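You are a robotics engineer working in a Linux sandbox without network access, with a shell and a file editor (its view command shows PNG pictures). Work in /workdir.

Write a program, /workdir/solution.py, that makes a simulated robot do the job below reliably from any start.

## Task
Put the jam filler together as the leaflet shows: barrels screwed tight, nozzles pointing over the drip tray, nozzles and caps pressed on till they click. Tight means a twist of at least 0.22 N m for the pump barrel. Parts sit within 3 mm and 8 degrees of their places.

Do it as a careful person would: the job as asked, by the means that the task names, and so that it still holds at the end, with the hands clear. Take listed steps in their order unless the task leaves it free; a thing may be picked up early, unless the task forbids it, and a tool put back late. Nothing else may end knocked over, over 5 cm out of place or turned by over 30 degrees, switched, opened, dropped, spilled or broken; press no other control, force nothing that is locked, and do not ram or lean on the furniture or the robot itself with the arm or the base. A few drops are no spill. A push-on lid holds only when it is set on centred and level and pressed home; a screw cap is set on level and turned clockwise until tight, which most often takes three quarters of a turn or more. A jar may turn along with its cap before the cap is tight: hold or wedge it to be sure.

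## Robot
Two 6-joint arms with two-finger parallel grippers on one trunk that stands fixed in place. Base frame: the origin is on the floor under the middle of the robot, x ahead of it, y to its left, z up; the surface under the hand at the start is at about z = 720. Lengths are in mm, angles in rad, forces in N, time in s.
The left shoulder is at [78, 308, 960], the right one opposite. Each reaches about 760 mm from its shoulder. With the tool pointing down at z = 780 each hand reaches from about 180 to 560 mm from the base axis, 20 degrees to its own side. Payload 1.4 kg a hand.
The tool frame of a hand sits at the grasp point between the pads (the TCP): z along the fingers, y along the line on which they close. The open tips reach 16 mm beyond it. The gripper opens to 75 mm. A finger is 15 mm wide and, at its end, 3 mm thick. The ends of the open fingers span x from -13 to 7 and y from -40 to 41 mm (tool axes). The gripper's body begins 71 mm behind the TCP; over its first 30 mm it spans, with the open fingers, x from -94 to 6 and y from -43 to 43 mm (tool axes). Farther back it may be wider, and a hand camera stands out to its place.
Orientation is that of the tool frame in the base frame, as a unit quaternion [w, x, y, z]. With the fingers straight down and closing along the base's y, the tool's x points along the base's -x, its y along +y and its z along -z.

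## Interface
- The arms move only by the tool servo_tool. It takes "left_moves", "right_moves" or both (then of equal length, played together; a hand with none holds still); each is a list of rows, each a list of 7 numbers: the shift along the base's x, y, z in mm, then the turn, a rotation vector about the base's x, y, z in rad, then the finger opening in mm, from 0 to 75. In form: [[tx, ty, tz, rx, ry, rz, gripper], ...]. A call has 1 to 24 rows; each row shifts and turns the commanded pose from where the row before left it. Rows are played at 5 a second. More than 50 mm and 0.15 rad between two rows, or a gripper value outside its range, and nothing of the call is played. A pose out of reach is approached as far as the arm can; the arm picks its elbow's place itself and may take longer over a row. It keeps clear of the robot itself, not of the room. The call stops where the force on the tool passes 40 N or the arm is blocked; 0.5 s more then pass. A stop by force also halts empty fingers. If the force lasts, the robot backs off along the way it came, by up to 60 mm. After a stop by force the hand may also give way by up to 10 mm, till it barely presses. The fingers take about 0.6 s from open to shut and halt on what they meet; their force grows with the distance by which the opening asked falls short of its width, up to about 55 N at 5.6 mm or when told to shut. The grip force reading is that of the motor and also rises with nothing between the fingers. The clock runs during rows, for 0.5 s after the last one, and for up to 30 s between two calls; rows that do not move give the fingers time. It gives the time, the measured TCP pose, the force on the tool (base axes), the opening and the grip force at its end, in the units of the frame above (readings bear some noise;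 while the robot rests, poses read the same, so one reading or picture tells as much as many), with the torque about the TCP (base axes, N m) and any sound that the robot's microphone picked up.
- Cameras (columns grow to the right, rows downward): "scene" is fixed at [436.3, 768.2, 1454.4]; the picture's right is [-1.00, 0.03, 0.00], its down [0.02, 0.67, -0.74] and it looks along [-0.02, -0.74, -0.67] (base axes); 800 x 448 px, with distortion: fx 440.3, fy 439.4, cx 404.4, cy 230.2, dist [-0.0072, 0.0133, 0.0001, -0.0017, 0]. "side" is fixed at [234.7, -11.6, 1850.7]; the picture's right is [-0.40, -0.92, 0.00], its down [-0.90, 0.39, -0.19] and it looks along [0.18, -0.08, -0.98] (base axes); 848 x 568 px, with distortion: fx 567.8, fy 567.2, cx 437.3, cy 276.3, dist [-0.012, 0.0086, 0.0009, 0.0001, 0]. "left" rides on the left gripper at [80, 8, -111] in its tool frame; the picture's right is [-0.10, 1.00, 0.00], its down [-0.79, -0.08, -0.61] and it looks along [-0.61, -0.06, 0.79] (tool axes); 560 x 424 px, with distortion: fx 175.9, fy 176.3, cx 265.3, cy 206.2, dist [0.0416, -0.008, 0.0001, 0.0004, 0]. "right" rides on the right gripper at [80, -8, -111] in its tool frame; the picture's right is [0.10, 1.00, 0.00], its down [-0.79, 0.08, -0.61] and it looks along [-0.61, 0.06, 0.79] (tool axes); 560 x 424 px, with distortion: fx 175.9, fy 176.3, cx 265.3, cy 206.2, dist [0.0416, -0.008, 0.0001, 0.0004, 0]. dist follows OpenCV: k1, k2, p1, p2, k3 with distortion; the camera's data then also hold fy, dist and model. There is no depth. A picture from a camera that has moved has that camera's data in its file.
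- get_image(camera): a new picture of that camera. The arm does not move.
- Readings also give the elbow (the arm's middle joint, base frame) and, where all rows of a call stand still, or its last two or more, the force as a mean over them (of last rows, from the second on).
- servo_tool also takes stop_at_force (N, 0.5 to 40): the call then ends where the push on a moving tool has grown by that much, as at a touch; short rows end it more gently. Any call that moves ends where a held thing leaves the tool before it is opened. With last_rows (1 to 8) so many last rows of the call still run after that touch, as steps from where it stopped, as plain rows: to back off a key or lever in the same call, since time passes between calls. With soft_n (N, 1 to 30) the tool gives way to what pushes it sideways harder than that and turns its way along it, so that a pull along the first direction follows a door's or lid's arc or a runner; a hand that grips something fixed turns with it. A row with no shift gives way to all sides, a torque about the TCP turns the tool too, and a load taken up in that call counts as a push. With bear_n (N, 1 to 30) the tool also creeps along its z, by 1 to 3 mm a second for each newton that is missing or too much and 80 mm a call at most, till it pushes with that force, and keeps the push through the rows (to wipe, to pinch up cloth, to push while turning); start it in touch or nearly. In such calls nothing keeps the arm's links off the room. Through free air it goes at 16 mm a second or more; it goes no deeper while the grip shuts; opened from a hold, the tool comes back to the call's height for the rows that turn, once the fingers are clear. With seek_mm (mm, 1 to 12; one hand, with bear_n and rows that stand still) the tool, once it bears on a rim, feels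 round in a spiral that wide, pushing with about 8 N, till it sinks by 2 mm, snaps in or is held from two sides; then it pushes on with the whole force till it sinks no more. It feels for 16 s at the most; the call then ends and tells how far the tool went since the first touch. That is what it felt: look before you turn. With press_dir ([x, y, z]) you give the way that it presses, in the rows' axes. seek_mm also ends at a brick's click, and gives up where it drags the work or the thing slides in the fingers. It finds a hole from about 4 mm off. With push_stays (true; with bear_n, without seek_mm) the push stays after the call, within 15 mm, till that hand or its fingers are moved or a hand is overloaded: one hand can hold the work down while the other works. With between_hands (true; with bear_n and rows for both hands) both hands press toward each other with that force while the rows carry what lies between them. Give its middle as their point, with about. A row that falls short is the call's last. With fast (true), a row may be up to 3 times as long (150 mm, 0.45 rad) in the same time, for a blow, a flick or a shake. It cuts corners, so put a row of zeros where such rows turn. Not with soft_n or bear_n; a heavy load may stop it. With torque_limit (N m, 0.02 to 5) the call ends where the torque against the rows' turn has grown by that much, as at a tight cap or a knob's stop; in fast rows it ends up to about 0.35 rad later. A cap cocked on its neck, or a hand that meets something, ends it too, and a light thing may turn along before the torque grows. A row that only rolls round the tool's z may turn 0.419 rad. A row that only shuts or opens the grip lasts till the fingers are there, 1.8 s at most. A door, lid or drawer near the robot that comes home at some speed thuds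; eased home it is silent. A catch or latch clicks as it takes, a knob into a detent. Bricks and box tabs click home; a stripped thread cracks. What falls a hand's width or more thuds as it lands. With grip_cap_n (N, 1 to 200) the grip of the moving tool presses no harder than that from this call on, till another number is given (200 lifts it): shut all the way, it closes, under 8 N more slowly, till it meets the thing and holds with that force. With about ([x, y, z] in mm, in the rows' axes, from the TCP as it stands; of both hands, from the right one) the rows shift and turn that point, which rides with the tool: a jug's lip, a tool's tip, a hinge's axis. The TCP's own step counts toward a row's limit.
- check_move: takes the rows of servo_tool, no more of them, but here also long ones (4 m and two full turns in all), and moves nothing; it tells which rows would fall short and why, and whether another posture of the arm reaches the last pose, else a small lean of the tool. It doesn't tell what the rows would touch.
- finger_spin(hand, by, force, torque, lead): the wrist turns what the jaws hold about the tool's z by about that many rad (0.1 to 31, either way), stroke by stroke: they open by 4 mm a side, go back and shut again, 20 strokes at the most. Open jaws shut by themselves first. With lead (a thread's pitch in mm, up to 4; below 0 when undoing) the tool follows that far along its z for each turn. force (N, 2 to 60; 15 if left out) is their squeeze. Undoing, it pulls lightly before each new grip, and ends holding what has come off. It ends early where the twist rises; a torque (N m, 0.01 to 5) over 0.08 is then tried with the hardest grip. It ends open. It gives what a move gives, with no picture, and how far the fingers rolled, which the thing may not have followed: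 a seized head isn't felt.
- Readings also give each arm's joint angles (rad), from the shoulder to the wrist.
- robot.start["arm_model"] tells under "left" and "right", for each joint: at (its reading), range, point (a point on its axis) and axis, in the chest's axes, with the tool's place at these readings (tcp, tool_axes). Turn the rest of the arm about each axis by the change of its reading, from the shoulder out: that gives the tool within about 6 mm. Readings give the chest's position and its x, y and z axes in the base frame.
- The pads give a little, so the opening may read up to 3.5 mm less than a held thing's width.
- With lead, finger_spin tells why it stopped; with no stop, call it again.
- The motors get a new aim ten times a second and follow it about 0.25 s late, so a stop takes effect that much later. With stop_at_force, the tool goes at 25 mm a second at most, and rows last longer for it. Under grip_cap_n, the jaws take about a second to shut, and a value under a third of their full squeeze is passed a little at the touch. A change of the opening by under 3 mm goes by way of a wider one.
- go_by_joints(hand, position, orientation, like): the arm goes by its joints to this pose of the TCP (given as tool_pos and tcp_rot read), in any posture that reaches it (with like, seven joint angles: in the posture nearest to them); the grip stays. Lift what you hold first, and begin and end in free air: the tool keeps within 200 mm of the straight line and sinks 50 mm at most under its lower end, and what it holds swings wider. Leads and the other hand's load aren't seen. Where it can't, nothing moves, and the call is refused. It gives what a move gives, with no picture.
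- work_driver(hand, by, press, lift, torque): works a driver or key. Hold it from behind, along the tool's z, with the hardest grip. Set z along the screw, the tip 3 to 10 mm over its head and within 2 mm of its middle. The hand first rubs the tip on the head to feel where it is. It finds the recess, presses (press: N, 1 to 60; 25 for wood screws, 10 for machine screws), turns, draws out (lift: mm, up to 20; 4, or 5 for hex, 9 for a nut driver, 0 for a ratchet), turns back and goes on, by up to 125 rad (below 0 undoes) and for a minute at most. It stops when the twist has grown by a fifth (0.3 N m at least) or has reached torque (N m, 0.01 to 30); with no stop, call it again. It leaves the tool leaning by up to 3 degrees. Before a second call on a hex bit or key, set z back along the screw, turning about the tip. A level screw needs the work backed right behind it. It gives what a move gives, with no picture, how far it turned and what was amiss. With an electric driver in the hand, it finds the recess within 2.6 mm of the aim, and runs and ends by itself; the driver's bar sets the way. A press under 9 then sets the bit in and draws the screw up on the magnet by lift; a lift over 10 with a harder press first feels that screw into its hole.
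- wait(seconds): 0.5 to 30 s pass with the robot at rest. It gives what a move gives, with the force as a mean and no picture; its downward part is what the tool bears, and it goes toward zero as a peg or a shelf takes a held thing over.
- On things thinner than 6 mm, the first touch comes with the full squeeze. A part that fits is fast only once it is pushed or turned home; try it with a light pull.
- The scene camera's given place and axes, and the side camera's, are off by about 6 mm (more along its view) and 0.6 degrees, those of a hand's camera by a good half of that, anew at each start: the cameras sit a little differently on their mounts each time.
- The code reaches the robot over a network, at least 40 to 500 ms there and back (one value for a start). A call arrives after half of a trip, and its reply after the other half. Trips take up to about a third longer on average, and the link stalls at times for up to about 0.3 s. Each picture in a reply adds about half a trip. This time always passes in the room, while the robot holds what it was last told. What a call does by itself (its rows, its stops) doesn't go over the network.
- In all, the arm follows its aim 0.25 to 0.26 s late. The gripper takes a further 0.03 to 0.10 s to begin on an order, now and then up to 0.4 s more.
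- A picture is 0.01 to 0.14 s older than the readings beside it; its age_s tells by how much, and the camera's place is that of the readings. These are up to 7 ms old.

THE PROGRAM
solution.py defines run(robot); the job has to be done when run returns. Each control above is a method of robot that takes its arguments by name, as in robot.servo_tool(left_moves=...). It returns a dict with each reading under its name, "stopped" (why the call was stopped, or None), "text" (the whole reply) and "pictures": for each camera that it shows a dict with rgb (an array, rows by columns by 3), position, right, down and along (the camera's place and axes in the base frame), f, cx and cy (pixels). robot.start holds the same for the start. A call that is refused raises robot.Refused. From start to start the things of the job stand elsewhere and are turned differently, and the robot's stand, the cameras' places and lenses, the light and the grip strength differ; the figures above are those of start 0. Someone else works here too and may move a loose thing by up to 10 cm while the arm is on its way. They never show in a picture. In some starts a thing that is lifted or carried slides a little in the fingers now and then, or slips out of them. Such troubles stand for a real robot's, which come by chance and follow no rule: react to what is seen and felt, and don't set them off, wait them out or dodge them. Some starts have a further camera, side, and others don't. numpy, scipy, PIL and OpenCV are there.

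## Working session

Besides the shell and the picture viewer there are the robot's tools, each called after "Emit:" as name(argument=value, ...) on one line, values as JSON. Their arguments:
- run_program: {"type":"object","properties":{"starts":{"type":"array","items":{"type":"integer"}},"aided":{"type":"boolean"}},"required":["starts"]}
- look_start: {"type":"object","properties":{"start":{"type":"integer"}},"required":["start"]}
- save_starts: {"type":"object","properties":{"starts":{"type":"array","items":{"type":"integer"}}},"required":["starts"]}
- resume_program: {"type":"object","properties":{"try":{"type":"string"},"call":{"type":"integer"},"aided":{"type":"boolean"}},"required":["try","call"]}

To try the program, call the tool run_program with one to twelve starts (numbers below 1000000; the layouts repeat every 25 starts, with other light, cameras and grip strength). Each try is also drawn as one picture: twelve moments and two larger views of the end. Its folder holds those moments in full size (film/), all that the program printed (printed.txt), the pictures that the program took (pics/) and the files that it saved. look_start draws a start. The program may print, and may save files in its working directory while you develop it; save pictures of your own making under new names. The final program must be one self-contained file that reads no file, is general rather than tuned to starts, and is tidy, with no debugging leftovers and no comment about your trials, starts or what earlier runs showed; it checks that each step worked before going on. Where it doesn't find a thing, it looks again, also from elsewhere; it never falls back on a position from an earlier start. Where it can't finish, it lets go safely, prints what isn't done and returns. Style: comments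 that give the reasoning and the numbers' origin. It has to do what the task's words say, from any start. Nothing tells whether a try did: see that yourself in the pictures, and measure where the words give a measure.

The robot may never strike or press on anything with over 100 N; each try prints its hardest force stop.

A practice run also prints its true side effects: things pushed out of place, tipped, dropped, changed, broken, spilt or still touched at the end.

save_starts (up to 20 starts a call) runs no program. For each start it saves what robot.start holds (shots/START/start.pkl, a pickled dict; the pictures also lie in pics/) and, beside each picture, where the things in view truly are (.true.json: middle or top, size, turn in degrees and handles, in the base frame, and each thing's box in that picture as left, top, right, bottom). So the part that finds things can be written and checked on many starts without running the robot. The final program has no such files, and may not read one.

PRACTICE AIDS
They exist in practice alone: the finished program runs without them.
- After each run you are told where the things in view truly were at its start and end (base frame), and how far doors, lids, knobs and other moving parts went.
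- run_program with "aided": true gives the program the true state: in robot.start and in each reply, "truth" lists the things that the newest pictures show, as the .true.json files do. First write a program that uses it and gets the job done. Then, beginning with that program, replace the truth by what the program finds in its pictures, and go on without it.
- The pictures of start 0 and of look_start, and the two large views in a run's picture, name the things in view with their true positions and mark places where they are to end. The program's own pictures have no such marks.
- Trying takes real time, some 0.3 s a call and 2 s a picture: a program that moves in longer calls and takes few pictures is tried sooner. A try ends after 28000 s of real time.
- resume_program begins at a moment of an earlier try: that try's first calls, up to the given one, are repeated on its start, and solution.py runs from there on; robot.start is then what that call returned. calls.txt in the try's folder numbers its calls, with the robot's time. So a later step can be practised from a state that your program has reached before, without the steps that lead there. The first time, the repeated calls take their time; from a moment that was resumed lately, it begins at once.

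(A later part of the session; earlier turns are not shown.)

```bash
cd /workdir; cat src/m3_world.py
```

```text
from m2_shapes import *  #DEV


# --------------------------------------------------------------------------
# Pictures
# --------------------------------------------------------------------------

def lookup(image, uv):
    uv = uv.astype(np.float32)
    flat = np.resize(uv.reshape(-1, 2), (-(-uv[..., 0].size // 2000), 2000, 2))   # remap limits the sides
    out = cv2.remap(image, flat, None, cv2.INTER_LINEAR)
    return out.reshape((-1,) + image.shape[2:])[:uv[..., 0].size].reshape(uv.shape[:-1] + image.shape[2:])


def camera_pose(picture):
    u, _, v = np.linalg.svd(np.array([picture[k] for k in ("right", "down", "along")], float).T)
    pose = shift(picture["position"])
    pose[:3, :3] = u @ v
    return pose


class View:
    """A picture, its lens, and the best guess of where it was taken from."""

    def __init__(self, picture, hand=None):
        self.pose, self.hand = camera_pose(picture), hand
        self.focal = np.array([picture["f"], picture.get("fy", picture["f"])])
        self.centre = np.array([picture["cx"], picture["cy"]])
        self.dist = picture.get("dist", (0.0,) * 5)
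        self.slot = None            # set once the view has a pose of its own in the filter
        self.robot = []             # the robot's own parts, as they stood
        self.maps = {}
        rgb = np.asarray(picture["rgb"], np.float32)
        self.size = np.array(rgb.shape[1::-1])
        # Brightness and colour cast differ, so the table's colour is scaled to (1, 1, 1).
        table = np.stack(np.meshgrid(np.arange(340, 700, 12), np.arange(-450, 550, 12), [TABLE]), -1)
        uv, seen = self.project(table.reshape(-1, 3))
        colours = lookup(rgb, uv[seen]) if seen.sum() > 100 else rgb[::8, ::8].reshape(-1, 3)
        bright = colours.sum(1)
        low, high = np.percentile(bright, (35, 70))
        grey = np.median(colours[(bright >= low) & (bright <= high)], 0)
        self.image = cv2.GaussianBlur(rgb / np.maximum(grey, 5), (0, 0), 0.6)
        self.rgb = picture["rgb"]  #DEV

    def project(self, points, margin=3):
        """Pixels of points in the base frame, and which of them fall into the picture."""
        c = (points - self.pose[:3, 3]) @ self.pose[:3, :3]
        depth = np.maximum(c[..., 2], 1e-3)
        x, y = c[..., 0] / depth, c[..., 1] / depth
        r2 = np.minimum(x * x + y * y, 5.0)         # the lens model folds back beyond the corners
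        k1, k2, p1, p2, k3 = self.dist
        k = 1 + r2 * (k1 + r2 * (k2 + r2 * k3))
        u = self.focal[0] * (x * k + 2 * p1 * x * y + p2 * (r2 + 2 * x * x)) + self.centre[0]
        v = self.focal[1] * (y * k + p1 * (r2 + 2 * y * y) + 2 * p2 * x * y) + self.centre[1]
        seen = ((depth > 12) & (r2 < 5) & (u > margin) & (v > margin)
                & (u < self.size[0] - 1 - margin) & (v < self.size[1] - 1 - margin))
        return np.stack([np.where(seen, u, -9), np.where(seen, v, -9)], -1), seen

    def gradient(self, points):
        """How the pixels (2 rows) of points in view change as the points move."""
        uv = self.project(points, -9)[0]
        return np.stack([(self.project(points + 0.02 * axis, -9)[0] - uv) / 0.02 for axis in np.eye(3)], -1)

    def lead(self, paint):
        """By how much red, green or blue leads the other two. That is nothing on any grey, light or dark."""
        return np.maximum(self.image[..., paint] - np.delete(self.image, paint, 2).max(2), 0)

    def colour(self, paint, uv, blur=0.0):
        """How much these pixels look like this paint, from 0 to 1."""
        if ("colour", paint, blur) not in self.maps:
            top = self.image.max(2)
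            amount = (0.6 - top) * 5 if paint == DARK else (self.lead(paint) / (top + 0.15) - 0.12) * (3, 5, 6)[paint]
            amount = (np.clip(amount, 0, 1) * 255).astype(np.uint8)
            self.maps["colour", paint, blur] = cv2.GaussianBlur(amount, (0, 0), blur) if blur else amount
        return lookup(self.maps["colour", paint, blur], uv) / np.float32(255)

    def slopes(self, paint, uv):
        """The picture's blurred gradient at these pixels, in the direction of this paint."""
        key = "slopes", min(paint, DARK)
        if key not in self.maps:
            shade = 1.5 * self.lead(paint) if paint < DARK else self.image @ PAINTS[DARK]
            shade = cv2.GaussianBlur(shade, (0, 0), 0.8)
            self.maps[key] = np.dstack([cv2.Sobel(shade, -1, *d, scale=500) for d in ((1, 0), (0, 1))]).astype(np.int16)
        return lookup(self.maps[key], uv) / np.float32(-4000 if paint == LIGHT else 4000)

    def nearest_edges(self, uv, normal, paint, spread):
        """Along each normal, the offset (px) and steepness of the likeliest edge of that paint."""
        reach = np.ceil(2.2 * spread.max()) + 1.5
        s = np.arange(-reach, reach + 0.1, 0.5)
        line = uv[:, None] + s[:, None] * normal[:, None]
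        sideways = (normal[:, ::-1] * (0.7, -0.7))[:, None]
        profile = (lookup(self.image, line + sideways) + lookup(self.image, line - sideways)) / 2
        fall = profile[:, :-2] - profile[:, 2:]
        steep = np.where((paint == STEEL)[:, None], np.abs(fall.mean(2)), (fall @ PAINTS[paint][..., None])[..., 0])
        a, b, c = steep[:, :-2], steep[:, 1:-1], steep[:, 2:]
        merit = ((b >= a) & (b > c)) * np.sqrt(np.clip(b, 0, 0.4)) * np.exp(-0.5 * (s[2:-2] / spread[:, None]) ** 2)
        best = np.arange(len(uv)), merit.argmax(1)
        a, b, c = a[best], b[best], c[best]
        return s[2:-2][best[1]] + 0.25 * (a - c) / np.minimum(a - 2 * b + c, -1e-6), b * (merit[best] > 0.01)


class Edges:
    """Edge points of the model: whose they are, where, along and outward, their paint, weight and length,
    and whether they are outline."""

    def __init__(self, *columns):
        self.columns = columns
        self.owner, self.point, self.along, self.out, self.paint, self.weight, self.length, self.outer = columns[:8]

    def only(self, keep):
        return Edges(*(c[keep] for c in self.columns))

    def seen_by(self, view):
        """Add the pixel, the outward normal there, and how a shift of the point moves it along that."""
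        self.uv, gradient = view.project(self.point)[0], view.gradient(self.point)
        along, out = ((gradient @ v[..., None])[..., 0] for v in (self.along, self.out))
        self.normal = along[:, ::-1] * (1, -1) / (norm(along)[:, None] + 1e-9)
        self.normal *= np.where((self.normal * out).sum(1) < 0, -1, 1)[:, None]
        self.gradient = (self.normal[:, None] @ gradient)[:, 0]
        self.weight = self.weight * np.minimum(norm(along) * self.length / 4, 1)
        return self


# --------------------------------------------------------------------------
# The world model: one Kalman filter over the arms' errors and all poses
# --------------------------------------------------------------------------

class Thing:
    """A rigid thing. Its pose is given in its holder: another thing, a hand, or (None) the room."""

    def __init__(self, kind, pose, holder=None):
        self.kind, self.shape, self.pose, self.holder = kind, SHAPES.get(kind), pose, holder
        self.slot = None
        self.fitted = False         # whether it has gone into the filler


def screws(pose, axes=np.eye(3)):
    """How six small steps of a pose (shifts along the axes, turns about them through its origin)
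    move space: each column is (v, w) with dX = v + w x X."""
    return np.block([[axes, np.cross(pose[:3, 3], axes.T).T], [np.zeros((3, 3)), axes]])


# An arm's errors: joint zeros, play, where the arm stands, the camera's mount, and sag per lever.
ZERO, PLAY, STAND, MOUNT, SAG = slice(0, 6), slice(6, 12), slice(12, 15), slice(15, 21), slice(21, 24)
PLAY_SPREAD = np.array([2.0, 2.0, 3.0, 3.5, 3.5, 4.0]) * 1e-3
ARM_SPREAD = np.r_[[0.02] * 3, [0.06] * 3, PLAY_SPREAD, [10.0] * 3, [3.5] * 3, [0.005] * 3, [0.008] * 3]
EDGE_NOISE = 0.5                    # px, for 4 px of a clear edge
NARROW, WIDE = (4, 2.2, 1.3, 0.9), (8, 5, 3, 2, 1.3, 0.9)       # px; how far edges are looked for, round by round


def agreement(seen, things):
    """From what a fit returned: the share of these things' outline that was found, and how much was due."""
    due, share = np.array([seen.get(t, (0, 0)) for t in things]).T
    return due @ share / (due.sum() + 1e-6), due.sum()


def doubtful(seen, things, least, enough):
    """Whether enough of these things' outline was due, and less than the least share was found."""
    share, due = agreement(seen, things)
    return due > enough and share < least


class World:
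    def __init__(self):
        self.things = []
        self.errors = {h: np.zeros(len(ARM_SPREAD)) for h in HANDS}
        self.arm_slot = {h: np.arange(len(ARM_SPREAD)) + i * len(ARM_SPREAD) for i, h in enumerate(HANDS)}
        # Blur makes outlines seem a little larger or smaller than they are. Unless that is learnt for each
        # shape, it passes for distance: 0.3 mm on a radius of 15 mm is 3 mm at a hand camera's range.
        self.swell = np.zeros(len(SHAPES))
        self.swell_slot = np.arange(len(SHAPES)) + 2 * len(ARM_SPREAD)
        self.cov = np.diag(np.r_[ARM_SPREAD, ARM_SPREAD, [0.4] * len(SHAPES)] ** 2)
        self.posed = []             # the things and views that have a slot in cov
        self.fixed = {}             # camera: its pose, as a thing
        self.joints, self.width, self.mount, self.parking, self.frame_cache = {}, {}, {}, {}, {}    # for each hand

    # ---- the arms

    @staticmethod
    def levers(hand, q):
        """Gravity's lever (in 100 mm) on the elbow and the next two joints, through the gripper."""
        frames = chain(hand, q)
        points, axes = joint_lines(hand, frames)
        middle = apply(frames[-1], [(-44.0, 0, -110)])
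        return np.cross(axes, middle - points)[..., 2:5, 2] / -100

    def joint_error(self, hand, q):
        e = self.errors[hand]
        error = e[ZERO] + e[PLAY] + 0 * q
        error[..., 2:5] += e[SAG] * self.levers(hand, q)
        return error

    def read(self, hand, pose):
        """Take in the tool pose that the motors give. The joints' play changes as they move."""
        q = inverse(hand, pose)[0]
        keep = np.exp(-np.abs(q - self.joints.get(hand, q)) / 0.25 - 0.02)
        slot = self.arm_slot[hand][PLAY]
        self.errors[hand][PLAY] *= keep
        self.cov[slot] *= keep[:, None]
        self.cov[:, slot] *= keep
        self.cov[slot, slot] += (1 - keep ** 2) * PLAY_SPREAD ** 2
        self.joints[hand] = q

    def frames(self, hand):
        q, errors = self.joints[hand], self.errors[hand]
        key = q.tobytes() + errors.tobytes()
        if self.frame_cache.get(hand, (None,))[0] != key:
            self.frame_cache[hand] = key, [shift(errors[STAND]) @ f for f in chain(hand, q + self.joint_error(hand, q))]
        return self.frame_cache[hand][1]

    def tool(self, hand):
        """Where the tool truly is."""
        return self.frames(hand)[-1]

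    def pose_at(self, hand, q):
        """Where the tool truly is at these joint readings."""
        return shift(self.errors[hand][STAND]) @ forward(hand, q + self.joint_error(hand, q))

    def joints_for(self, hand, pose):
        """The joint readings at which the tool truly has this pose, and their room to the limits."""
        q, room = inverse(hand, shift(-self.errors[hand][STAND]) @ pose)
        q = q - self.joint_error(hand, q)
        return q, np.minimum(room, np.minimum(np.minimum(q - JOINT_LOW, JOINT_HIGH - q).min(-1), q[..., 2] - 0.44))

    def robot_parts(self, hand):
        """The arm as things: the gripper held in the hand, the links standing in the room."""
        frames = self.frames(hand)
        return ([Thing(("finger", s), shift(0, s * self.width[hand] / 2, 0), hand) for s in (-1, 1)]
                + [Thing("palm", np.eye(4), hand), Thing("upper arm", frames[1]),
                   Thing("forearm", frames[2]), Thing("wrist", frames[3])])

    # ---- poses and their uncertainty

    def pose(self, thing):
        if thing is None:
            return np.eye(4)
        if isinstance(thing, str):
            return self.tool(thing)
        return self.pose(thing.holder) @ thing.pose

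    def leverage(self, thing):
        """How each number in the filter moves this thing, hand or view (6 rows as in screws)."""
        out = np.zeros((6, len(self.cov)))
        if isinstance(thing, str):
            points, axes = joint_lines(thing, self.frames(thing))
            joints, slot = np.vstack([np.cross(points, axes).T, axes.T]), self.arm_slot[thing]
            out[:, slot[ZERO]] = out[:, slot[PLAY]] = joints
            out[:3, slot[STAND]] = np.eye(3)
            out[:, slot[SAG]] = joints[:, 2:5] * self.levers(thing, self.joints[thing])
        elif isinstance(thing, View):
            if thing.slot is None:
                out = self.leverage(thing.hand)
                out[:, self.arm_slot[thing.hand][MOUNT]] = screws(thing.pose, self.tool(thing.hand)[:3, :3])
            else:
                out[:, thing.slot] = screws(thing.pose)
        elif thing is not None:
            out = self.leverage(thing.holder)
            if thing.slot is not None:
                out[:, thing.slot] = screws(self.pose(thing), self.pose(thing.holder)[:3, :3])
        return out

    def give_slot(self, item, spread=np.zeros(6), tied=None):
        """Enter a pose into the filter: tied (6 rows) to what is there, with that much more doubt."""
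        tied = np.zeros((6, len(self.cov))) if tied is None else tied
        cross = tied @ self.cov
        if item.slot is None:
            item.slot = np.arange(6) + len(self.cov)
            self.cov, cross, tied = np.pad(self.cov, (0, 6)), np.pad(cross, ((0, 0), (0, 6))), np.pad(tied, ((0, 0), (0, 6)))
            self.posed.append(item)
        self.cov[item.slot], self.cov[:, item.slot] = cross, cross.T
        self.cov[np.ix_(item.slot, item.slot)] = cross @ tied.T + np.diag(np.square(spread))

    def drop_slot(self, item):
        self.cov = np.delete(np.delete(self.cov, item.slot, 0), item.slot, 1)
        self.posed.remove(item)
        for other in self.posed:
            other.slot = other.slot - 6 * (other.slot > item.slot)
        item.slot = None

    def put(self, thing, holder, pose, spread):
        """Say where a thing is in a holder, and how well that is known."""
        thing.holder, thing.pose = holder, pose
        self.give_slot(thing, spread)
        if thing not in self.things:
            self.things.append(thing)
        return thing

    def forget(self, thing):
        self.things.remove(thing)
        self.drop_slot(thing)

    def doubt(self, thing, spread, pivot=None):
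        """The thing may have shifted, and turned about its origin or a pivot, by that much in its holder."""
        spread = np.diag(np.asarray(spread, float))
        if pivot is not None:
            spread[:3, 3:] = np.cross(spread[3:, 3:], thing.pose[:3, 3] - pivot).T
        self.cov[np.ix_(thing.slot, thing.slot)] += spread @ spread.T

    def hand_over(self, thing, holder):
        """The thing stays where it is, and goes with another holder from now on."""
        pose = self.pose(thing)
        tied = np.linalg.solve(screws(pose, self.pose(holder)[:3, :3]), self.leverage(thing) - self.leverage(holder))
        thing.holder, thing.pose = holder, inv(self.pose(holder)) @ pose
        self.give_slot(thing, tied=tied)

    def keep_view(self, view, camera=None):
        """Give a view a pose of its own, so that it can serve after the arms have moved on."""
        view.robot = [Thing(p.kind, self.pose(p)) for p in view.robot]
        self.give_slot(view, tied=np.linalg.solve(screws(view.pose), self.leverage(camera or view)))

    def correct(self, step, view):
        for hand in HANDS:
            self.errors[hand] += step[self.arm_slot[hand]]
        self.swell = self.swell + step[self.swell_slot]
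        for item in self.posed:
            item.pose = stepped(item.pose, step[item.slot])
        if view.slot is None:
            view.pose = self.tool(view.hand) @ stepped(self.mount[view.hand], self.errors[view.hand][MOUNT])

    # ---- pictures

    def new_view(self, camera, picture):
        view = View(picture, camera if camera in HANDS else None)
        if view.hand:
            self.read(camera, view.pose @ inv(self.mount[camera]))
            self.correct(np.zeros(len(self.cov)), view)
        view.robot = [part for hand in HANDS for part in self.robot_parts(hand)]
        self.cov[self.swell_slot, self.swell_slot] += 0.04 ** 2     # it changes with what lies behind the edge
        if not view.hand:
            if camera not in self.fixed:
                self.fixed[camera] = Thing("camera", view.pose)
                self.give_slot(self.fixed[camera], [6.0] * 3 + [0.011] * 3)     # the task's 6 mm and 0.6 degrees
            view.pose = self.fixed[camera].pose
            self.keep_view(view, self.fixed[camera])
        return view

    def hidden(self, eye, points, screens, but=None):
        """Which points the screens hide from the eye; but names, for each point, a thing that is not to count."""
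        rays = (points - eye) / norm(points - eye)[:, None]
        hit = np.zeros(len(points), bool)
        for thing in screens:
            pose = self.pose(thing)
            middle, size = apply(pose, thing.shape.ball[0]), thing.shape.ball[1]
            far = norm(middle - eye)
            near = ~hit & ((size >= far) | (rays @ (middle - eye) > np.sqrt(max(far ** 2 - size ** 2, 0))))
            if but is not None:
                near &= but != thing
            if near.any():
                back = inv(pose)
                hit[near] = thing.shape.hides(apply(back, eye), apply(back, points[near]))
        return hit

    def edges(self, view, things, alone=False):
        """The edge points of these things that the view should show, with the rest of the room there or not."""
        columns = []
        for i, thing in enumerate(things):
            pose = self.pose(thing)
            points, along, out, paint, weight, outer = thing.shape.outline(apply(inv(pose), view.pose[:3, 3]))
            points = points + self.swell[KINDS.index(thing.kind)] * outer[:, None] * out
            columns.append((np.full(len(points), i), apply(pose, points), along @ pose[:3, :3].T,
                            out @ pose[:3, :3].T, paint, weight, thing.shape.edges[:, 15], outer,
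                            np.arange(len(points)),  #DEV
                            ))
        e = Edges(*(np.concatenate(c) for c in zip(*columns)))
        e = e.only((e.weight > 0) & view.project(e.point, 6)[1])
        # The gripper's solids are drawn generously and would hide its own edges.
        but = np.array([t if t in view.robot else None for t in things])[e.owner]
        screens = things if alone else dict.fromkeys(things + self.things + view.robot)
        return e.only(~self.hidden(view.pose[:3, 3], e.point, screens, but)).seen_by(view)

    def fit(self, view, things=None, spreads=NARROW):
        """Update the filter so that the model's edges lie on the picture's, searching ever more narrowly.

        Returns for each thing how much edge should show (in lengths of 4 px) and the share found.
        """
        if things is None:
            things = self.things + [p for p in view.robot if view.hand and p.holder == view.hand]
        total = np.zeros(len(self.cov))
        for spread in spreads:
            e = self.edges(view, things)
            if len(e.point) < 5:
                return {thing: (0.0, 0.0) for thing in things}
            camera, push = self.leverage(view), np.hstack([e.gradient, np.cross(e.point, e.gradient)])
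            slopes = np.zeros((len(push), len(self.cov)))
            for i in np.unique(e.owner):
                own = e.owner == i
                slopes[own] = push[own] @ (self.leverage(things[i]) - camera)
                slopes[own, self.swell_slot[KINDS.index(things[i].kind)]] = ((e.gradient * e.out).sum(1) * e.outer)[own]
            used = np.flatnonzero(np.abs(slopes).max(0) > 1e-7)
            slopes, prior = slopes[:, used], self.cov[np.ix_(used, used)]
            # Nearer than 110 mm, the half millimetre by which the models are off outweighs the picture's noise.
            coarse = np.maximum(norm(e.gradient) / 1.6, 1)
            window = np.minimum(spread * coarse, np.sqrt(((slopes @ prior) * slopes).sum(1) * 3 + 0.8 * coarse ** 2))
            offset, steep = view.nearest_edges(e.uv, e.normal, e.paint, window)
            clear = steep ** 2 / (steep ** 2 + 0.05 ** 2)
            target, miss = offset + slopes @ total[used], offset
            for _ in range(4):
                weight = e.weight * clear / (1 + (miss / (0.7 * window)) ** 2) ** 2 / (EDGE_NOISE * coarse) ** 2
                info = slopes.T @ (slopes * weight[:, None])
                blend = np.eye(len(used)) + info @ prior
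                pull = np.linalg.solve(blend, slopes.T @ (weight * target))
                miss = target - slopes @ (prior @ pull)
            step = self.cov[:, used] @ pull - total
            self.correct(step, view)
            total += step
        self.cov -= self.cov[:, used] @ np.linalg.solve(blend, info) @ self.cov[used]
        self.cov = (self.cov + self.cov.T) / 2
        self.last = e, miss, steep, things  #DEV
        found = (np.abs(miss) < 0.8 * coarse) & (steep > 0.035)
        due, got = (np.bincount(e.owner, e.weight * k, len(things)) for k in (1, found))
        return {thing: (due[i], got[i] / max(due[i], 1e-6)) for i, thing in enumerate(things)}

    def aim(self, view):
        """A hand's camera may look several degrees off at first, too far for the edges to be matched:
        try turns of it, keep the one that puts the most spots on their colours, and feed it to the filter."""
        spots = {paint: np.vstack([np.zeros((0, 3))] + [apply(self.pose(t), t.shape.spots) for t in self.things
                                                       if t.shape.paint == paint and t.holder not in HANDS and t.kind != "rack"])
                 for paint in (RED, GREEN, BLUE)}
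        eye, best = view.pose[:3, 3], np.zeros(3)
        for degrees, count, blur in ((1.5, 6, 2.5), (0.5, 3, 1.0)):
            steps = np.radians(degrees) * np.arange(-count, count + 1)
            turns = best + np.stack(np.meshgrid(steps, steps, steps), -1).reshape(-1, 3)
            back = Rotation.from_rotvec(turns).as_matrix()
            score = -0.5 * (norm(turns) / 0.1) ** 2
            for paint, points in spots.items():
                if len(points):
                    score += view.colour(paint, view.project(eye + (points - eye) @ back)[0], blur).sum(1)
            best = turns[score.argmax()]
        # The turn found stands for shifts as well, so it is the spots' pixels that are measured.
        points = np.vstack(list(spots.values()))
        goal, seen = view.project(eye + (points - eye) @ Rotation.from_rotvec(best).as_matrix())
        total = np.zeros(len(self.cov))
        for _ in range(3):
            uv, still = view.project(points)
            pts, miss = points[seen & still], (goal - uv)[seen & still].ravel()
            gradient = view.gradient(pts).reshape(-1, 3)
            slopes = -np.hstack([gradient, np.cross(pts.repeat(2, 0), gradient)]) @ self.leverage(view)
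            gain = self.cov @ slopes.T @ np.linalg.inv(slopes @ self.cov @ slopes.T + 36 * np.eye(len(miss)))
            step = gain @ (miss + slopes @ total) - total
            self.correct(step, view)
            total += step

    def snapshot(self):
        return (self.cov.copy(), {h: e.copy() for h, e in self.errors.items()}, self.swell,
                [(item, item.pose) for item in self.posed])

    def restore(self, snapshot, view):
        cov, errors, self.swell, poses = snapshot
        self.cov, self.errors = cov.copy(), {h: e.copy() for h, e in errors.items()}
        for item, pose in poses:
            item.pose = pose
        self.correct(np.zeros(len(cov)), view)

    def family(self, fixture):
        return [t for t in self.things if fixture in (t, t.holder)]

    def take_in(self, view, anew=False):
        """Fit a picture. If what stands in the room doesn't match, try in turn what would explain that: more
        play in the joints or a fixture that has slid; an elbow that stands up to 0.06 rad higher than it reads,
        as it can at full stretch; and, with anew, a camera that looks several degrees off.
        Returns what fit does, or None (and learns nothing) where all that fails."""
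        before, best = self.snapshot(), (0.5, None, self.snapshot())
        standing = [t for t in self.things if t.holder not in HANDS]
        astray = []
        for level in range(2 if not view.hand else 5 if anew else 4):
            self.restore(before, view)
            if level and view.hand:
                slot = self.arm_slot[view.hand][PLAY]
                self.cov[slot, slot] += (0.02 if level == 4 else 0.012) ** 2
                self.errors[view.hand][PLAY][2] -= (0, 0, 0.03, 0.06, 0)[level]
                self.correct(np.zeros(len(self.cov)), view)
            for fixture in astray if level == 1 else ():
                self.doubt(fixture, [4, 4, 0, 0, 0, 0.02])
            if level == 4:
                self.aim(view)
            seen = self.fit(view, spreads=WIDE if level else NARROW)
            # No single thing is to decide, since it may have been moved; an empty picture passes.
            due, share = np.array([(min(seen[t][0], 40), seen[t][1]) for t in standing] + [(8, 0.6)]).T
            score = due @ share / due.sum()
            astray = [t for t in standing if t.kind in FIXTURES and doubtful(seen, self.family(t), 0.45, 40)]
            self.level = level  #DEV
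            if score > 0.5 and not astray:
                return seen
            if score - 0.05 * level > best[0]:
                best = score - 0.05 * level, seen, self.snapshot()
        self.restore(best[2], view)
        self.level = 9  #DEV
        return best[1]
```

```bash
cd /workdir; cat src/m4_find.py src/m5_plan.py
```

```text
from m3_world import *  #DEV


# --------------------------------------------------------------------------
# Finding things
# --------------------------------------------------------------------------

REACHABLE = (245.0, 830.0, -560.0, 700.0)       # the part of the table that is searched: x from, to, y from, to
GRID = 3.0                                      # mm; about a pixel or two in a view of the whole table
HERE = np.zeros((1, 3))


def grid(xs, ys, z=0.0):
    return np.stack(np.meshgrid(xs, ys, [z], indexing="ij"), -1)[:, :, 0]


def on_table(x, y, yaw=0.0):
    return shift(x, y, TABLE) @ turn(2, yaw)


def around(pose, reach):
    return pose[0, 3] - reach, pose[0, 3] + reach, pose[1, 3] - reach, pose[1, 3] + reach


def edge_scores(world, views, thing, offsets=HERE, alone=False):
    """The share of the thing's outline that the views show, with the thing shifted by each offset.
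    Edges of steel count less, since any clutter passes for them, and a very short outline proves little."""
    got, due, length = np.zeros((3, len(offsets)))
    for view in views:
        e = world.edges(view, [thing], alone)
        stride = 1 + len(e.point) // 70
        for paint in np.unique(e.paint):
            pick = np.flatnonzero(e.paint == paint)[::stride]
            uv, seen = view.project(e.point[pick] + offsets[:, None])
            slope, normal = view.slopes(paint, uv), e.normal[pick].astype(np.float32)
            across = -(slope[..., 0] * normal[:, 0] + slope[..., 1] * normal[:, 1])
            along = np.abs(slope[..., 0] * normal[:, 1] - slope[..., 1] * normal[:, 0])
            clear = np.clip((np.abs(across) if paint == STEEL else across) - along, 0, None)
            worth, shown = 0.35 if paint == STEEL else 1, (0.3 + 0.7 * seen) @ e.weight[pick] * stride
            got += worth * (clear / (clear + 0.03)) @ e.weight[pick] * stride
            due += worth * shown
            length += shown
    return got / (due + 1e-9) * length / (length + 6)


def colour_votes(world, views, paint, points):
    """For each point, how much the views that can see it agree that it has this paint."""
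    got, due = np.zeros(len(points)), np.full(len(points), 0.1)
    for view in views:
        uv, seen = view.project(points)
        amount = view.colour(paint, uv)
        seen[seen] = ~world.hidden(view.pose[:3, 3], points[seen], world.things + view.robot)
        got += amount * seen
        due += seen
    return got / due


def by_colour(world, views, kind, area, count):
    """Places in the area where the kind's spots have their colour, and its surroundings have not."""
    shape = SHAPES[kind]
    pad = norm(shape.spots[:, :2]).max() + 20
    places = grid(np.arange(area[0] - pad, area[1] + pad, GRID), np.arange(area[2] - pad, area[3] + pad, GRID),
                  TABLE + shape.spots[0, 2])
    votes = np.vstack([colour_votes(world, views, shape.paint, rows.reshape(-1, 3)).reshape(rows.shape[:2])
                       for rows in np.array_split(places, 1 + places.size // 100000)]).astype(np.float32)
    half = int(pad / GRID)
    cells = grid(*[np.arange(-half, half + 1) * GRID] * 2)
    yaws = np.arange(1 if kind in ROUND else 48 if kind in ("rack", "nozzle") else 24) * np.pi / 24
    best, which = np.full(votes.shape, -1, np.float32), np.zeros(votes.shape)
    for yaw in yaws:
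        gap = norm(cells[:, :, None, :2] - apply(turn(2, yaw), shape.spots)[:, :2]).min(2)
        inside, outside = gap < GRID, (gap > 15) & (gap < 19)
        score = cv2.filter2D(votes, -1, inside / inside.sum() - 0.7 * outside / outside.sum())
        which[score > best], best = yaw, np.maximum(score, best)
    peaks = np.argwhere((best == cv2.dilate(best, np.ones((9, 9)))) & (best > 0.35))
    peaks = sorted(map(tuple, peaks), key=lambda p: -best[p])
    return [(on_table(*places[p][:2], which[p]), best[p]) for p in peaks
            if area[0] <= places[p][0] <= area[1] and area[2] <= places[p][1] <= area[3]][:count]


def by_edges(world, views, kind, area, count, yaws=(0.0,)):
    """Places in the area where the kind's outline shows. The outline is drawn anew for each 100 mm tile."""
    found = []
    tile = grid(*[np.arange(-16, 17) * GRID] * 2)
    for x in np.arange(area[0] + 48, area[1] + 48, 33 * GRID):
        for y in np.arange(area[2] + 48, area[3] + 48, 33 * GRID):
            near = sorted(views, key=lambda v: norm(v.pose[:3, 3] - (x, y, TABLE)) / v.focal[0]
                          + 9 * ~v.project(np.array([x, y, TABLE]))[1])[:4]
            for yaw in yaws:
                score = edge_scores(world, near, Thing(kind, on_table(x, y, yaw)), tile.reshape(-1, 3), True)
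                score = score.reshape(tile.shape[:2])
                for p in map(tuple, np.argwhere(score == cv2.dilate(score, np.ones((11, 11))))):
                    found.append((on_table(x + tile[p][0], y + tile[p][1], yaw), score[p]))
    kept = []
    for pose, score in sorted(found, key=lambda f: -f[1])[:30 * count]:
        if len(kept) < count and not overlaps(world, Thing(kind, pose)) and all(
                norm((pose - other)[:3, 3]) > 12 for other, _ in kept):
            kept.append((pose, score))
    return kept


def overlaps(world, thing):
    """Whether the thing would stand in something that is already known."""
    pose = world.pose(thing)
    inner = apply(pose, (thing.shape.corners - thing.shape.ball[0]) * 0.7 + thing.shape.ball[0])
    for other in world.things:
        back = inv(world.pose(other))
        if other is not thing and other.kind != "room" and other.holder not in HANDS and (
                other.shape.distance(apply(back, inner)).min() < -1
                or norm((back @ pose)[:3, 3]) < 15 and other.kind == thing.kind):
            return True
    return False


def refine(world, views, thing, reach):
    """The best score that the thing's outline gets near its pose, and the pose that gets it."""
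    steps = np.arange(-reach, reach + 1, GRID / 2)
    offsets = grid(steps, steps).reshape(-1, 3)
    pose, own = world.pose(thing), thing.pose
    best = (-1.0, pose)
    for yaw in [0.0] if thing.kind in ROUND and lean_of(pose) < 0.1 else (0.0, -0.04, 0.04, -0.08, 0.08):
        turned = stepped(pose, np.array([0, 0, 0, 0, 0, yaw]))
        thing.pose = inv(world.pose(thing.holder)) @ turned
        score = edge_scores(world, views, thing, offsets)
        best = max(best, (score.max(), shift(offsets[score.argmax()]) @ turned), key=lambda b: b[0])
    thing.pose = own
    return best


def candidates(world, views, kind, area, count, yaw=0.0):
    """Likely poses of upright things of this kind in the area, as (score, pose), the best first.
    The score is that of the outline, less where the colour is poor."""
    if len(SHAPES[kind].spots):
        rough = [(pose, min(colour + 0.2, 1)) for pose, colour in by_colour(world, views, kind, area, count + 3)]
    elif kind in ROUND:
        rough = [(pose, 1) for pose, _ in by_edges(world, views, kind, area, count + 8)]
    else:
        rough = [(pose, 1) for pose, _ in by_edges(world, views, kind, area, count + 2, yaw + np.radians(range(-9, 10, 3)))]
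    fine = [(*refine(world, views, Thing(kind, pose), 9), colour) for pose, colour in rough]
    return sorted(((score * colour, pose) for score, pose, colour in fine), key=lambda c: -c[0])
from m4_find import *  #DEV
from collections import namedtuple
from functools import lru_cache


# --------------------------------------------------------------------------
# Planning: what is in the way, how to hold a part, which way to go
# --------------------------------------------------------------------------

AMPLE = 25.0                        # mm; more clearance than this is not worked out
TRUNK = Thing("trunk", np.eye(4))
FINGERTIPS = np.array([0.0, 0.0, 10.0])         # the middle of the pads' ends, in the tool's frame


def other_hand(hand):
    return HANDS[hand == "left"]


# Where an arm may wait (x, y, heading): drawn in, clear of the other arm's work and of the walls.
PARKING = {"left": ((240, 400, 0), (330, 480, 0.3), (120, 520, 1.2)), "right": ((240, -330, 0),)}
Parking = namedtuple("Parking", "pose links")


def parking(world, hand, eye):
    """The place where the waiting arm hides least of the table from this eye."""
    table = grid(np.arange(340, 700, 20), np.arange(-260, 400, 20), TABLE + 20).reshape(-1, 3)
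    places = []
    for x, y, heading in PARKING[hand]:
        frames = chain(hand, inverse(hand, shift(x, y, 990) @ tool(heading, 0))[0])
        links = (("upper arm", 1), ("forearm", 2), ("wrist", 3), ("palm", -1))
        places.append(Parking(frames[-1], [Thing(kind, frames[i]) for kind, i in links]))
    return min(places, key=lambda place: world.hidden(eye, table, place.links).sum())


@lru_cache
def finger_balls(opening):
    """Balls (x, y, z, radius) over both fingers. The radii are margins, which grow away from the tips."""
    zs, backs, thicks = np.array(FINGER[::-1], float).T
    balls = []
    for z in np.linspace(16, -58, 11):
        back, thick = np.interp(z, zs, backs), np.interp(z, zs, thicks)
        for i, x in enumerate(np.linspace(7, back, int((7 - back) / 12) + 2)):
            for y in (0, thick) if i == 0 or x == back else (thick,):
                balls += [(x, sign * (opening / 2 + y), z, 1.5 + (16 - z) / 20) for sign in (-1, 1)]
    return np.array(balls)


def body_balls(hand):
    """Balls over the gripper's body, its motor, the camera's stalk and, last, the camera."""
    return np.array([(x, y, -86, 21) for x in np.linspace(-79, -9, 5) for y in np.linspace(-30, 30, 4)]
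                    + [(-44, 0, z, 40) for z in (-115, -145, -175)]
                    + [(x, 0, -120, 17) for x in (0, 18, 36, 54, 72)] + [(92, 8 * SIDE[hand], -116, 25)], float)


def gaps(world, points, radii, things):
    """For each row of balls, its least distance from the things."""
    least = np.full(len(points), AMPLE)
    for thing in things:
        pose = world.pose(thing)
        middle, size = thing.shape.ball
        row, ball = np.nonzero(norm(points - apply(pose, middle)) < size + radii + AMPLE)
        if len(row):
            np.minimum.at(least, row, thing.shape.distance(apply(inv(pose), points[row, ball])) - radii[ball])
    return least


def clearance(world, hand, poses, q, opening, part=None, carried=False):
    """How far the arm keeps from everything in these tool poses. The fingers may graze the table, and touch
    the part. The other arm is parked meanwhile, and the robot won't come within some 30 mm of it."""
    things = [t for t in world.things if t is not part and t.holder not in HANDS] + [TRUNK]
    rough = [t for t in things if t.kind == "room"]     # drawn so generously that a part may stand inside it
    frames = chain(hand, q)
    fingers, body = finger_balls(round(opening)), body_balls(hand)
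    links = np.concatenate([apply(frames[2], [(x, 0, 55.0) for x in (0, 80, 160)]),
                            apply(frames[3], [(0, 0, 0), (0, 0, -WRIST), (60, 0, -WRIST)])], 1)
    bulk = np.concatenate([apply(poses, body[:, :3]), links], 1), np.r_[body[:, 3], [60.0] * 3, [50.0] * 3]
    tips = apply(poses, fingers[:, :3]), fingers[:, 3]
    found = [gaps(world, *bulk, things), (bulk[0][..., 2] - bulk[1]).min(1) - TABLE,
             gaps(world, bulk[0], bulk[1] + 30, world.parking[other_hand(hand)].links),
             gaps(world, *tips, [t for t in things if t not in rough]), np.maximum(5 + gaps(world, *tips, rough), 1),
             np.where((tips[0][..., 2] - tips[1]).min(1) > TABLE - 3.5, AMPLE, -AMPLE)]
    camera = apply(poses, body[-1:, :3])
    for link, frame in (("upper arm", frames[1]), ("forearm", frames[2])):
        found.append(SHAPES[link].distance(apply(inv(frame), camera)[:, 0]) - body[-1, 3])
    if carried:
        corners = apply(poses, apply(part.pose, part.shape.corners))
        found.append(gaps(world, corners, np.full(corners.shape[1], 4.0), things))
    return np.min(found, 0)


# A way to hold a part: the tool's pose in the part's frame, the width between the pads,
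# and the openings to come with and to leave with.
Grip = namedtuple("Grip", "pose width opening release tilt")

# Where each kind is held: x, y, heading, the height of the fingertips above its foot, and the width there.
# The hopper is wider than the jaws and the tray lies close by the block, so these are pinched by a wall.
HOLDS = {
    "tray": [(53.7, 0, h, 9, 2.5) for h in (-np.pi / 2, np.pi / 2)] + [(0, y, 0, 9, 2.5) for y in (-23.7, 23.7)],
    "nozzle": [(0, 0, h, 19.5, 20.4) for h in np.radians(np.arange(-45, 46, 7.5))],
    "valve": [(0, 0, 0, 12.3, 13.2)],
    "ring": [(0, 0, 0, 0.8, 45.6)],
    "barrel": [(0, 0, 0, 42, 41.5)],
    "piston": [(0, 0, 0, 58, 14)],
    "bar": [(0, 0, 0, 10, 20.4), (0, 0, np.pi / 2, 11.5, 62)],
    "cap": [(0, 0, 0, 6, 22.6)],
    "hopper": [(0, y, 0, 101, 4) for y in (-43, 43)],
    "follower": [(0, 0, 0, 44, 16.8)],
    "lid": [(0, 0, 0, 15, 18.6)],
}
TILTS = np.radians(np.arange(-10, 66, 5))


def grips(kind):
    """The arms reach the filler only with the tool leaning forward, so each hold comes in many tilts.
    The lowest corner of the fingertips stays at the hold's height, with the pads' middle on the part's."""
    out = []
    for x, y, heading, height, width in HOLDS[kind]:
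        for tilt in TILTS:
            pose = (shift(x, y, height) @ turn(2, heading) @ shift(-7 * (1 - tilt / 0.8), 0, 0)
                    @ tool(0, tilt) @ shift(-7, 0, -16))
            out.append(Grip(pose, width, min(width + 19, 75), width + 9, tilt))
    return out


def twins(kind):
    """The turns about its axis that leave a part as it was."""
    return turn(2, np.linspace(0, 2 * np.pi, 48 if kind in ROUND else 1 if kind == "nozzle" else 2, endpoint=False))


class Site:
    """A pose of a part with the way straight up from it, and what it costs a hand to hold the part there:
    for each grip and each of the part's twins, more near the joints' limits, and inf beyond them.
    A part is never held quite as planned, so once it is in the hand, the margins are let off by slack (mm)."""

    def __init__(self, world, hand, part, pose, rise, ways, slack=0.0):
        self.world, self.hand, self.part, self.slack = world, hand, part, slack
        self.poses = (shift(0, 0, np.linspace(0, rise, 3))[:, None, None] @ pose @ twins(part.kind)
                      @ np.array([g.pose for g in ways])[:, None])
        self.q, room = world.joints_for(hand, self.poses)
        room, q = room.min(0), self.q[0]
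        self.costs = np.where(room > 0.02 - slack / 100, 3 * np.clip(1 - room / 0.3, 0, None) ** 2
                              + 0.15 * q[..., 5] ** 2 + 0.5 * (q[..., 4] - np.pi / 2) ** 2
                              + 6 * np.clip(0.85 - q[..., 2], 0, None) ** 2, np.inf)

    def blind(self):
        """For each grip and twin, the share of the way down on which the hand's camera can't see the part."""
        eyes = apply(self.poses, body_balls(self.hand)[-1:, :3]).reshape(-1, 3)
        others = [t for t in self.world.things if t not in (self.part, self.part.holder) and t.kind != "room"]
        middle = apply(self.world.pose(self.part), self.part.shape.ball[0])
        return self.world.hidden(middle, eyes, others).reshape(self.poses.shape[:3]).mean(0)

    def best(self, i, opening):
        """The cost of grip i with what is in the way counted in, and the twin that gives it."""
        costs, able = self.costs[i].copy(), np.isfinite(self.costs[i])
        if not able.any():
            return np.inf, None
        gap = clearance(self.world, self.hand, self.poses[:, i, able].reshape(-1, 4, 4),
                        self.q[:, i, able].reshape(-1, 6), opening, self.part).reshape(3, -1).min(0)
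        costs[able] += np.where(gap > -self.slack, 4 * np.clip(1 - gap / 9, 0, None) ** 2, np.inf)
        return costs.min(), twins(self.part.kind)[costs.argmin()]


# A plan: which hand holds the part how, and as which of its twins it is taken up and set down.
Plan = namedtuple("Plan", "cost hand grip take give")


def best_plan(world, part, goal, rise, failed=()):
    """The cheapest way for one hand to take the part to the goal, which it enters from rise above.
    Setting down counts more than taking up, an upright tool sees and presses better than a leaning one,
    and what is like the plans that failed is shunned."""
    ways, tries, best = grips(part.kind), [], Plan(np.inf, None, None, None, None)
    for hand in HANDS:
        take, give = Site(world, hand, part, world.pose(part), 50, ways), Site(world, hand, part, goal, rise, ways)
        take.costs += 3 * take.blind()
        for i, grip in enumerate(ways):
            own = 2.5 * grip.tilt ** 2 + sum(0.3 + 0.6 * (abs(p.grip.tilt - grip.tilt) < 0.05) for p in failed if p.hand == hand)
            tries.append((own + take.costs[i].min() + 1.5 * give.costs[i].min(), own, i, take, give))
    for least, own, i, take, give in sorted(tries, key=lambda t: t[0]):
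        if least >= best.cost:
            break
        (a, first), (b, second) = take.best(i, ways[i].opening), give.best(i, ways[i].release)
        if own + a + 1.5 * b < best.cost:
            best = Plan(own + a + 1.5 * b, take.hand, ways[i], first, second)
    return best


def stroke_plan(world, hand, barrel, pose):
    """How this hand can best turn a barrel that has this pose: the merit, the grip, and the headings at which
    a stroke begins and ends. Long strokes are best, by an upright tool, and not at the arm's full stretch."""
    ways, best = grips("barrel"), (-np.inf, None, 0, 0)
    site = Site(world, hand, barrel, pose, 12, ways)
    headings = wrap(yaw_of(twins("barrel")))
    order = np.argsort(headings)
    for i, grip in enumerate(ways):
        free = site.costs[i] < 2.4
        if free.any():
            free[free] = clearance(world, hand, site.poses[0, i, free], site.q[0, i, free], grip.opening, barrel) > 3
        for able, bonus in ((free, 0), (free & (site.q[:, i, :, 2].min(0) > 0.68), 1.2)):
            for run in np.split(order, np.flatnonzero(~able[order])):
                run = headings[run[able[run]]]
                if len(run) > 3:
                    middle, half = (run[0] + run[-1]) / 2, min((run[-1] - run[0]) / 2, 1.2)
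                    merit = bonus + 2 * half - abs(grip.tilt)
                    best = max(best, (merit, grip, middle + half, middle - half), key=lambda b: b[0])
    return best


def free_places(world, hand, part, near):
    """Points of the table with room for the part and the fingers, the handiest first."""
    places = grid(np.arange(300, 520, 30), np.arange(-420, 500, 30), TABLE).reshape(-1, 3)
    posts = places[:, None] + np.array([4, 15, 40])[:, None] * UP
    others = [t for t in world.things if t is not part and t.holder not in HANDS]
    room = gaps(world, posts, np.full(3, norm(part.shape.corners[:, :2]).max() + 20), others)
    cost = norm(places[:, :2] - (380, 220 * SIDE[hand])) + 0.3 * norm(places[:, :2] - near[:2]) - 6 * room
    return places[[i for i in np.argsort(cost) if room[i] > 0]]


def within_reach(world, hand, pose, spare=0.15):
    """The joints for this pose, drawn back toward the shoulder as far as is needed, and kept off their ends."""
    back = (shoulder(hand) - pose[:3, 3]) * (1, 1, 0)
    q, room = world.joints_for(hand, shift(np.arange(0, 240, 4)[:, None] * back / norm(back)) @ pose)
    return q[np.argmax(np.minimum(room, spare) - 1e-4 * np.arange(len(room)))].clip(JOINT_LOW + 0.02, JOINT_HIGH - 0.02)


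def route(world, hand, goal, opening, part=None):
    """Joint angles at the corners of a way to the goal: up, across and down. It crosses above the tallest
    loose part, since one may have been moved, and higher where that clears the filler better."""
    ends = world.tool(hand), goal
    first, last = world.joints[hand], world.joints_for(hand, goal)[0]
    below = np.vstack([finger_balls(round(opening))[:, :3], body_balls(hand)[-1:, :3] + (18, 0, 18)]
                      + ([apply(part.pose, part.shape.corners)] if part else []))
    hang = max(p[2, 3] - apply(p, below)[:, 2].min() for p in ends)
    near = norm(ends[0][:2, 3] - goal[:2, 3]) < 40
    best = (-np.inf, None)
    for floor in ([0] if near else []) + [110, 140, 170, 200, 230, 260]:
        tops = [within_reach(world, hand, shift(0, 0, TABLE + floor + hang - p[2, 3]) @ p)
                if p[2, 3] < TABLE + floor + hang else q for p, q in zip(ends, (first, last))]
        corners = np.array([first, *tops, last])
        q = np.vstack([np.linspace(a, b, int(np.abs(b - a).max() / 0.035) + 2) for a, b in zip(corners, corners[1:])])
        poses = world.pose_at(hand, q)
        gap = clearance(world, hand, poses, q, opening, part, part is not None)
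        # The ends are as they are; away from them the arm is to keep more and more distance.
        away = np.minimum(*(norm(poses[:, :3, 3] - p[:3, 3]) / 4 + g for p, g in zip(ends, gap[[0, -1]])))
        merit = (gap - np.minimum(away, 20)).min()
        if merit > best[0] + 1:
            best = merit, corners
        if merit > -3:
            break
    return best[1]


def overhead(world, hand, pose, load):
    """The pose, raised as far as that keeps the arm clearer of everything and it still reaches."""
    rises = np.arange(0, 140, 20)
    q = np.array([within_reach(world, hand, shift(0, 0, rise) @ pose) for rise in rises])
    poses = world.pose_at(hand, q)
    gap = np.minimum(clearance(world, hand, poses, q, 75, load, load is not None), 20)
    return poses[np.argmax(gap - 0.1 * rises - 100 * (world.joints_for(hand, poses)[1] < 0))]
```

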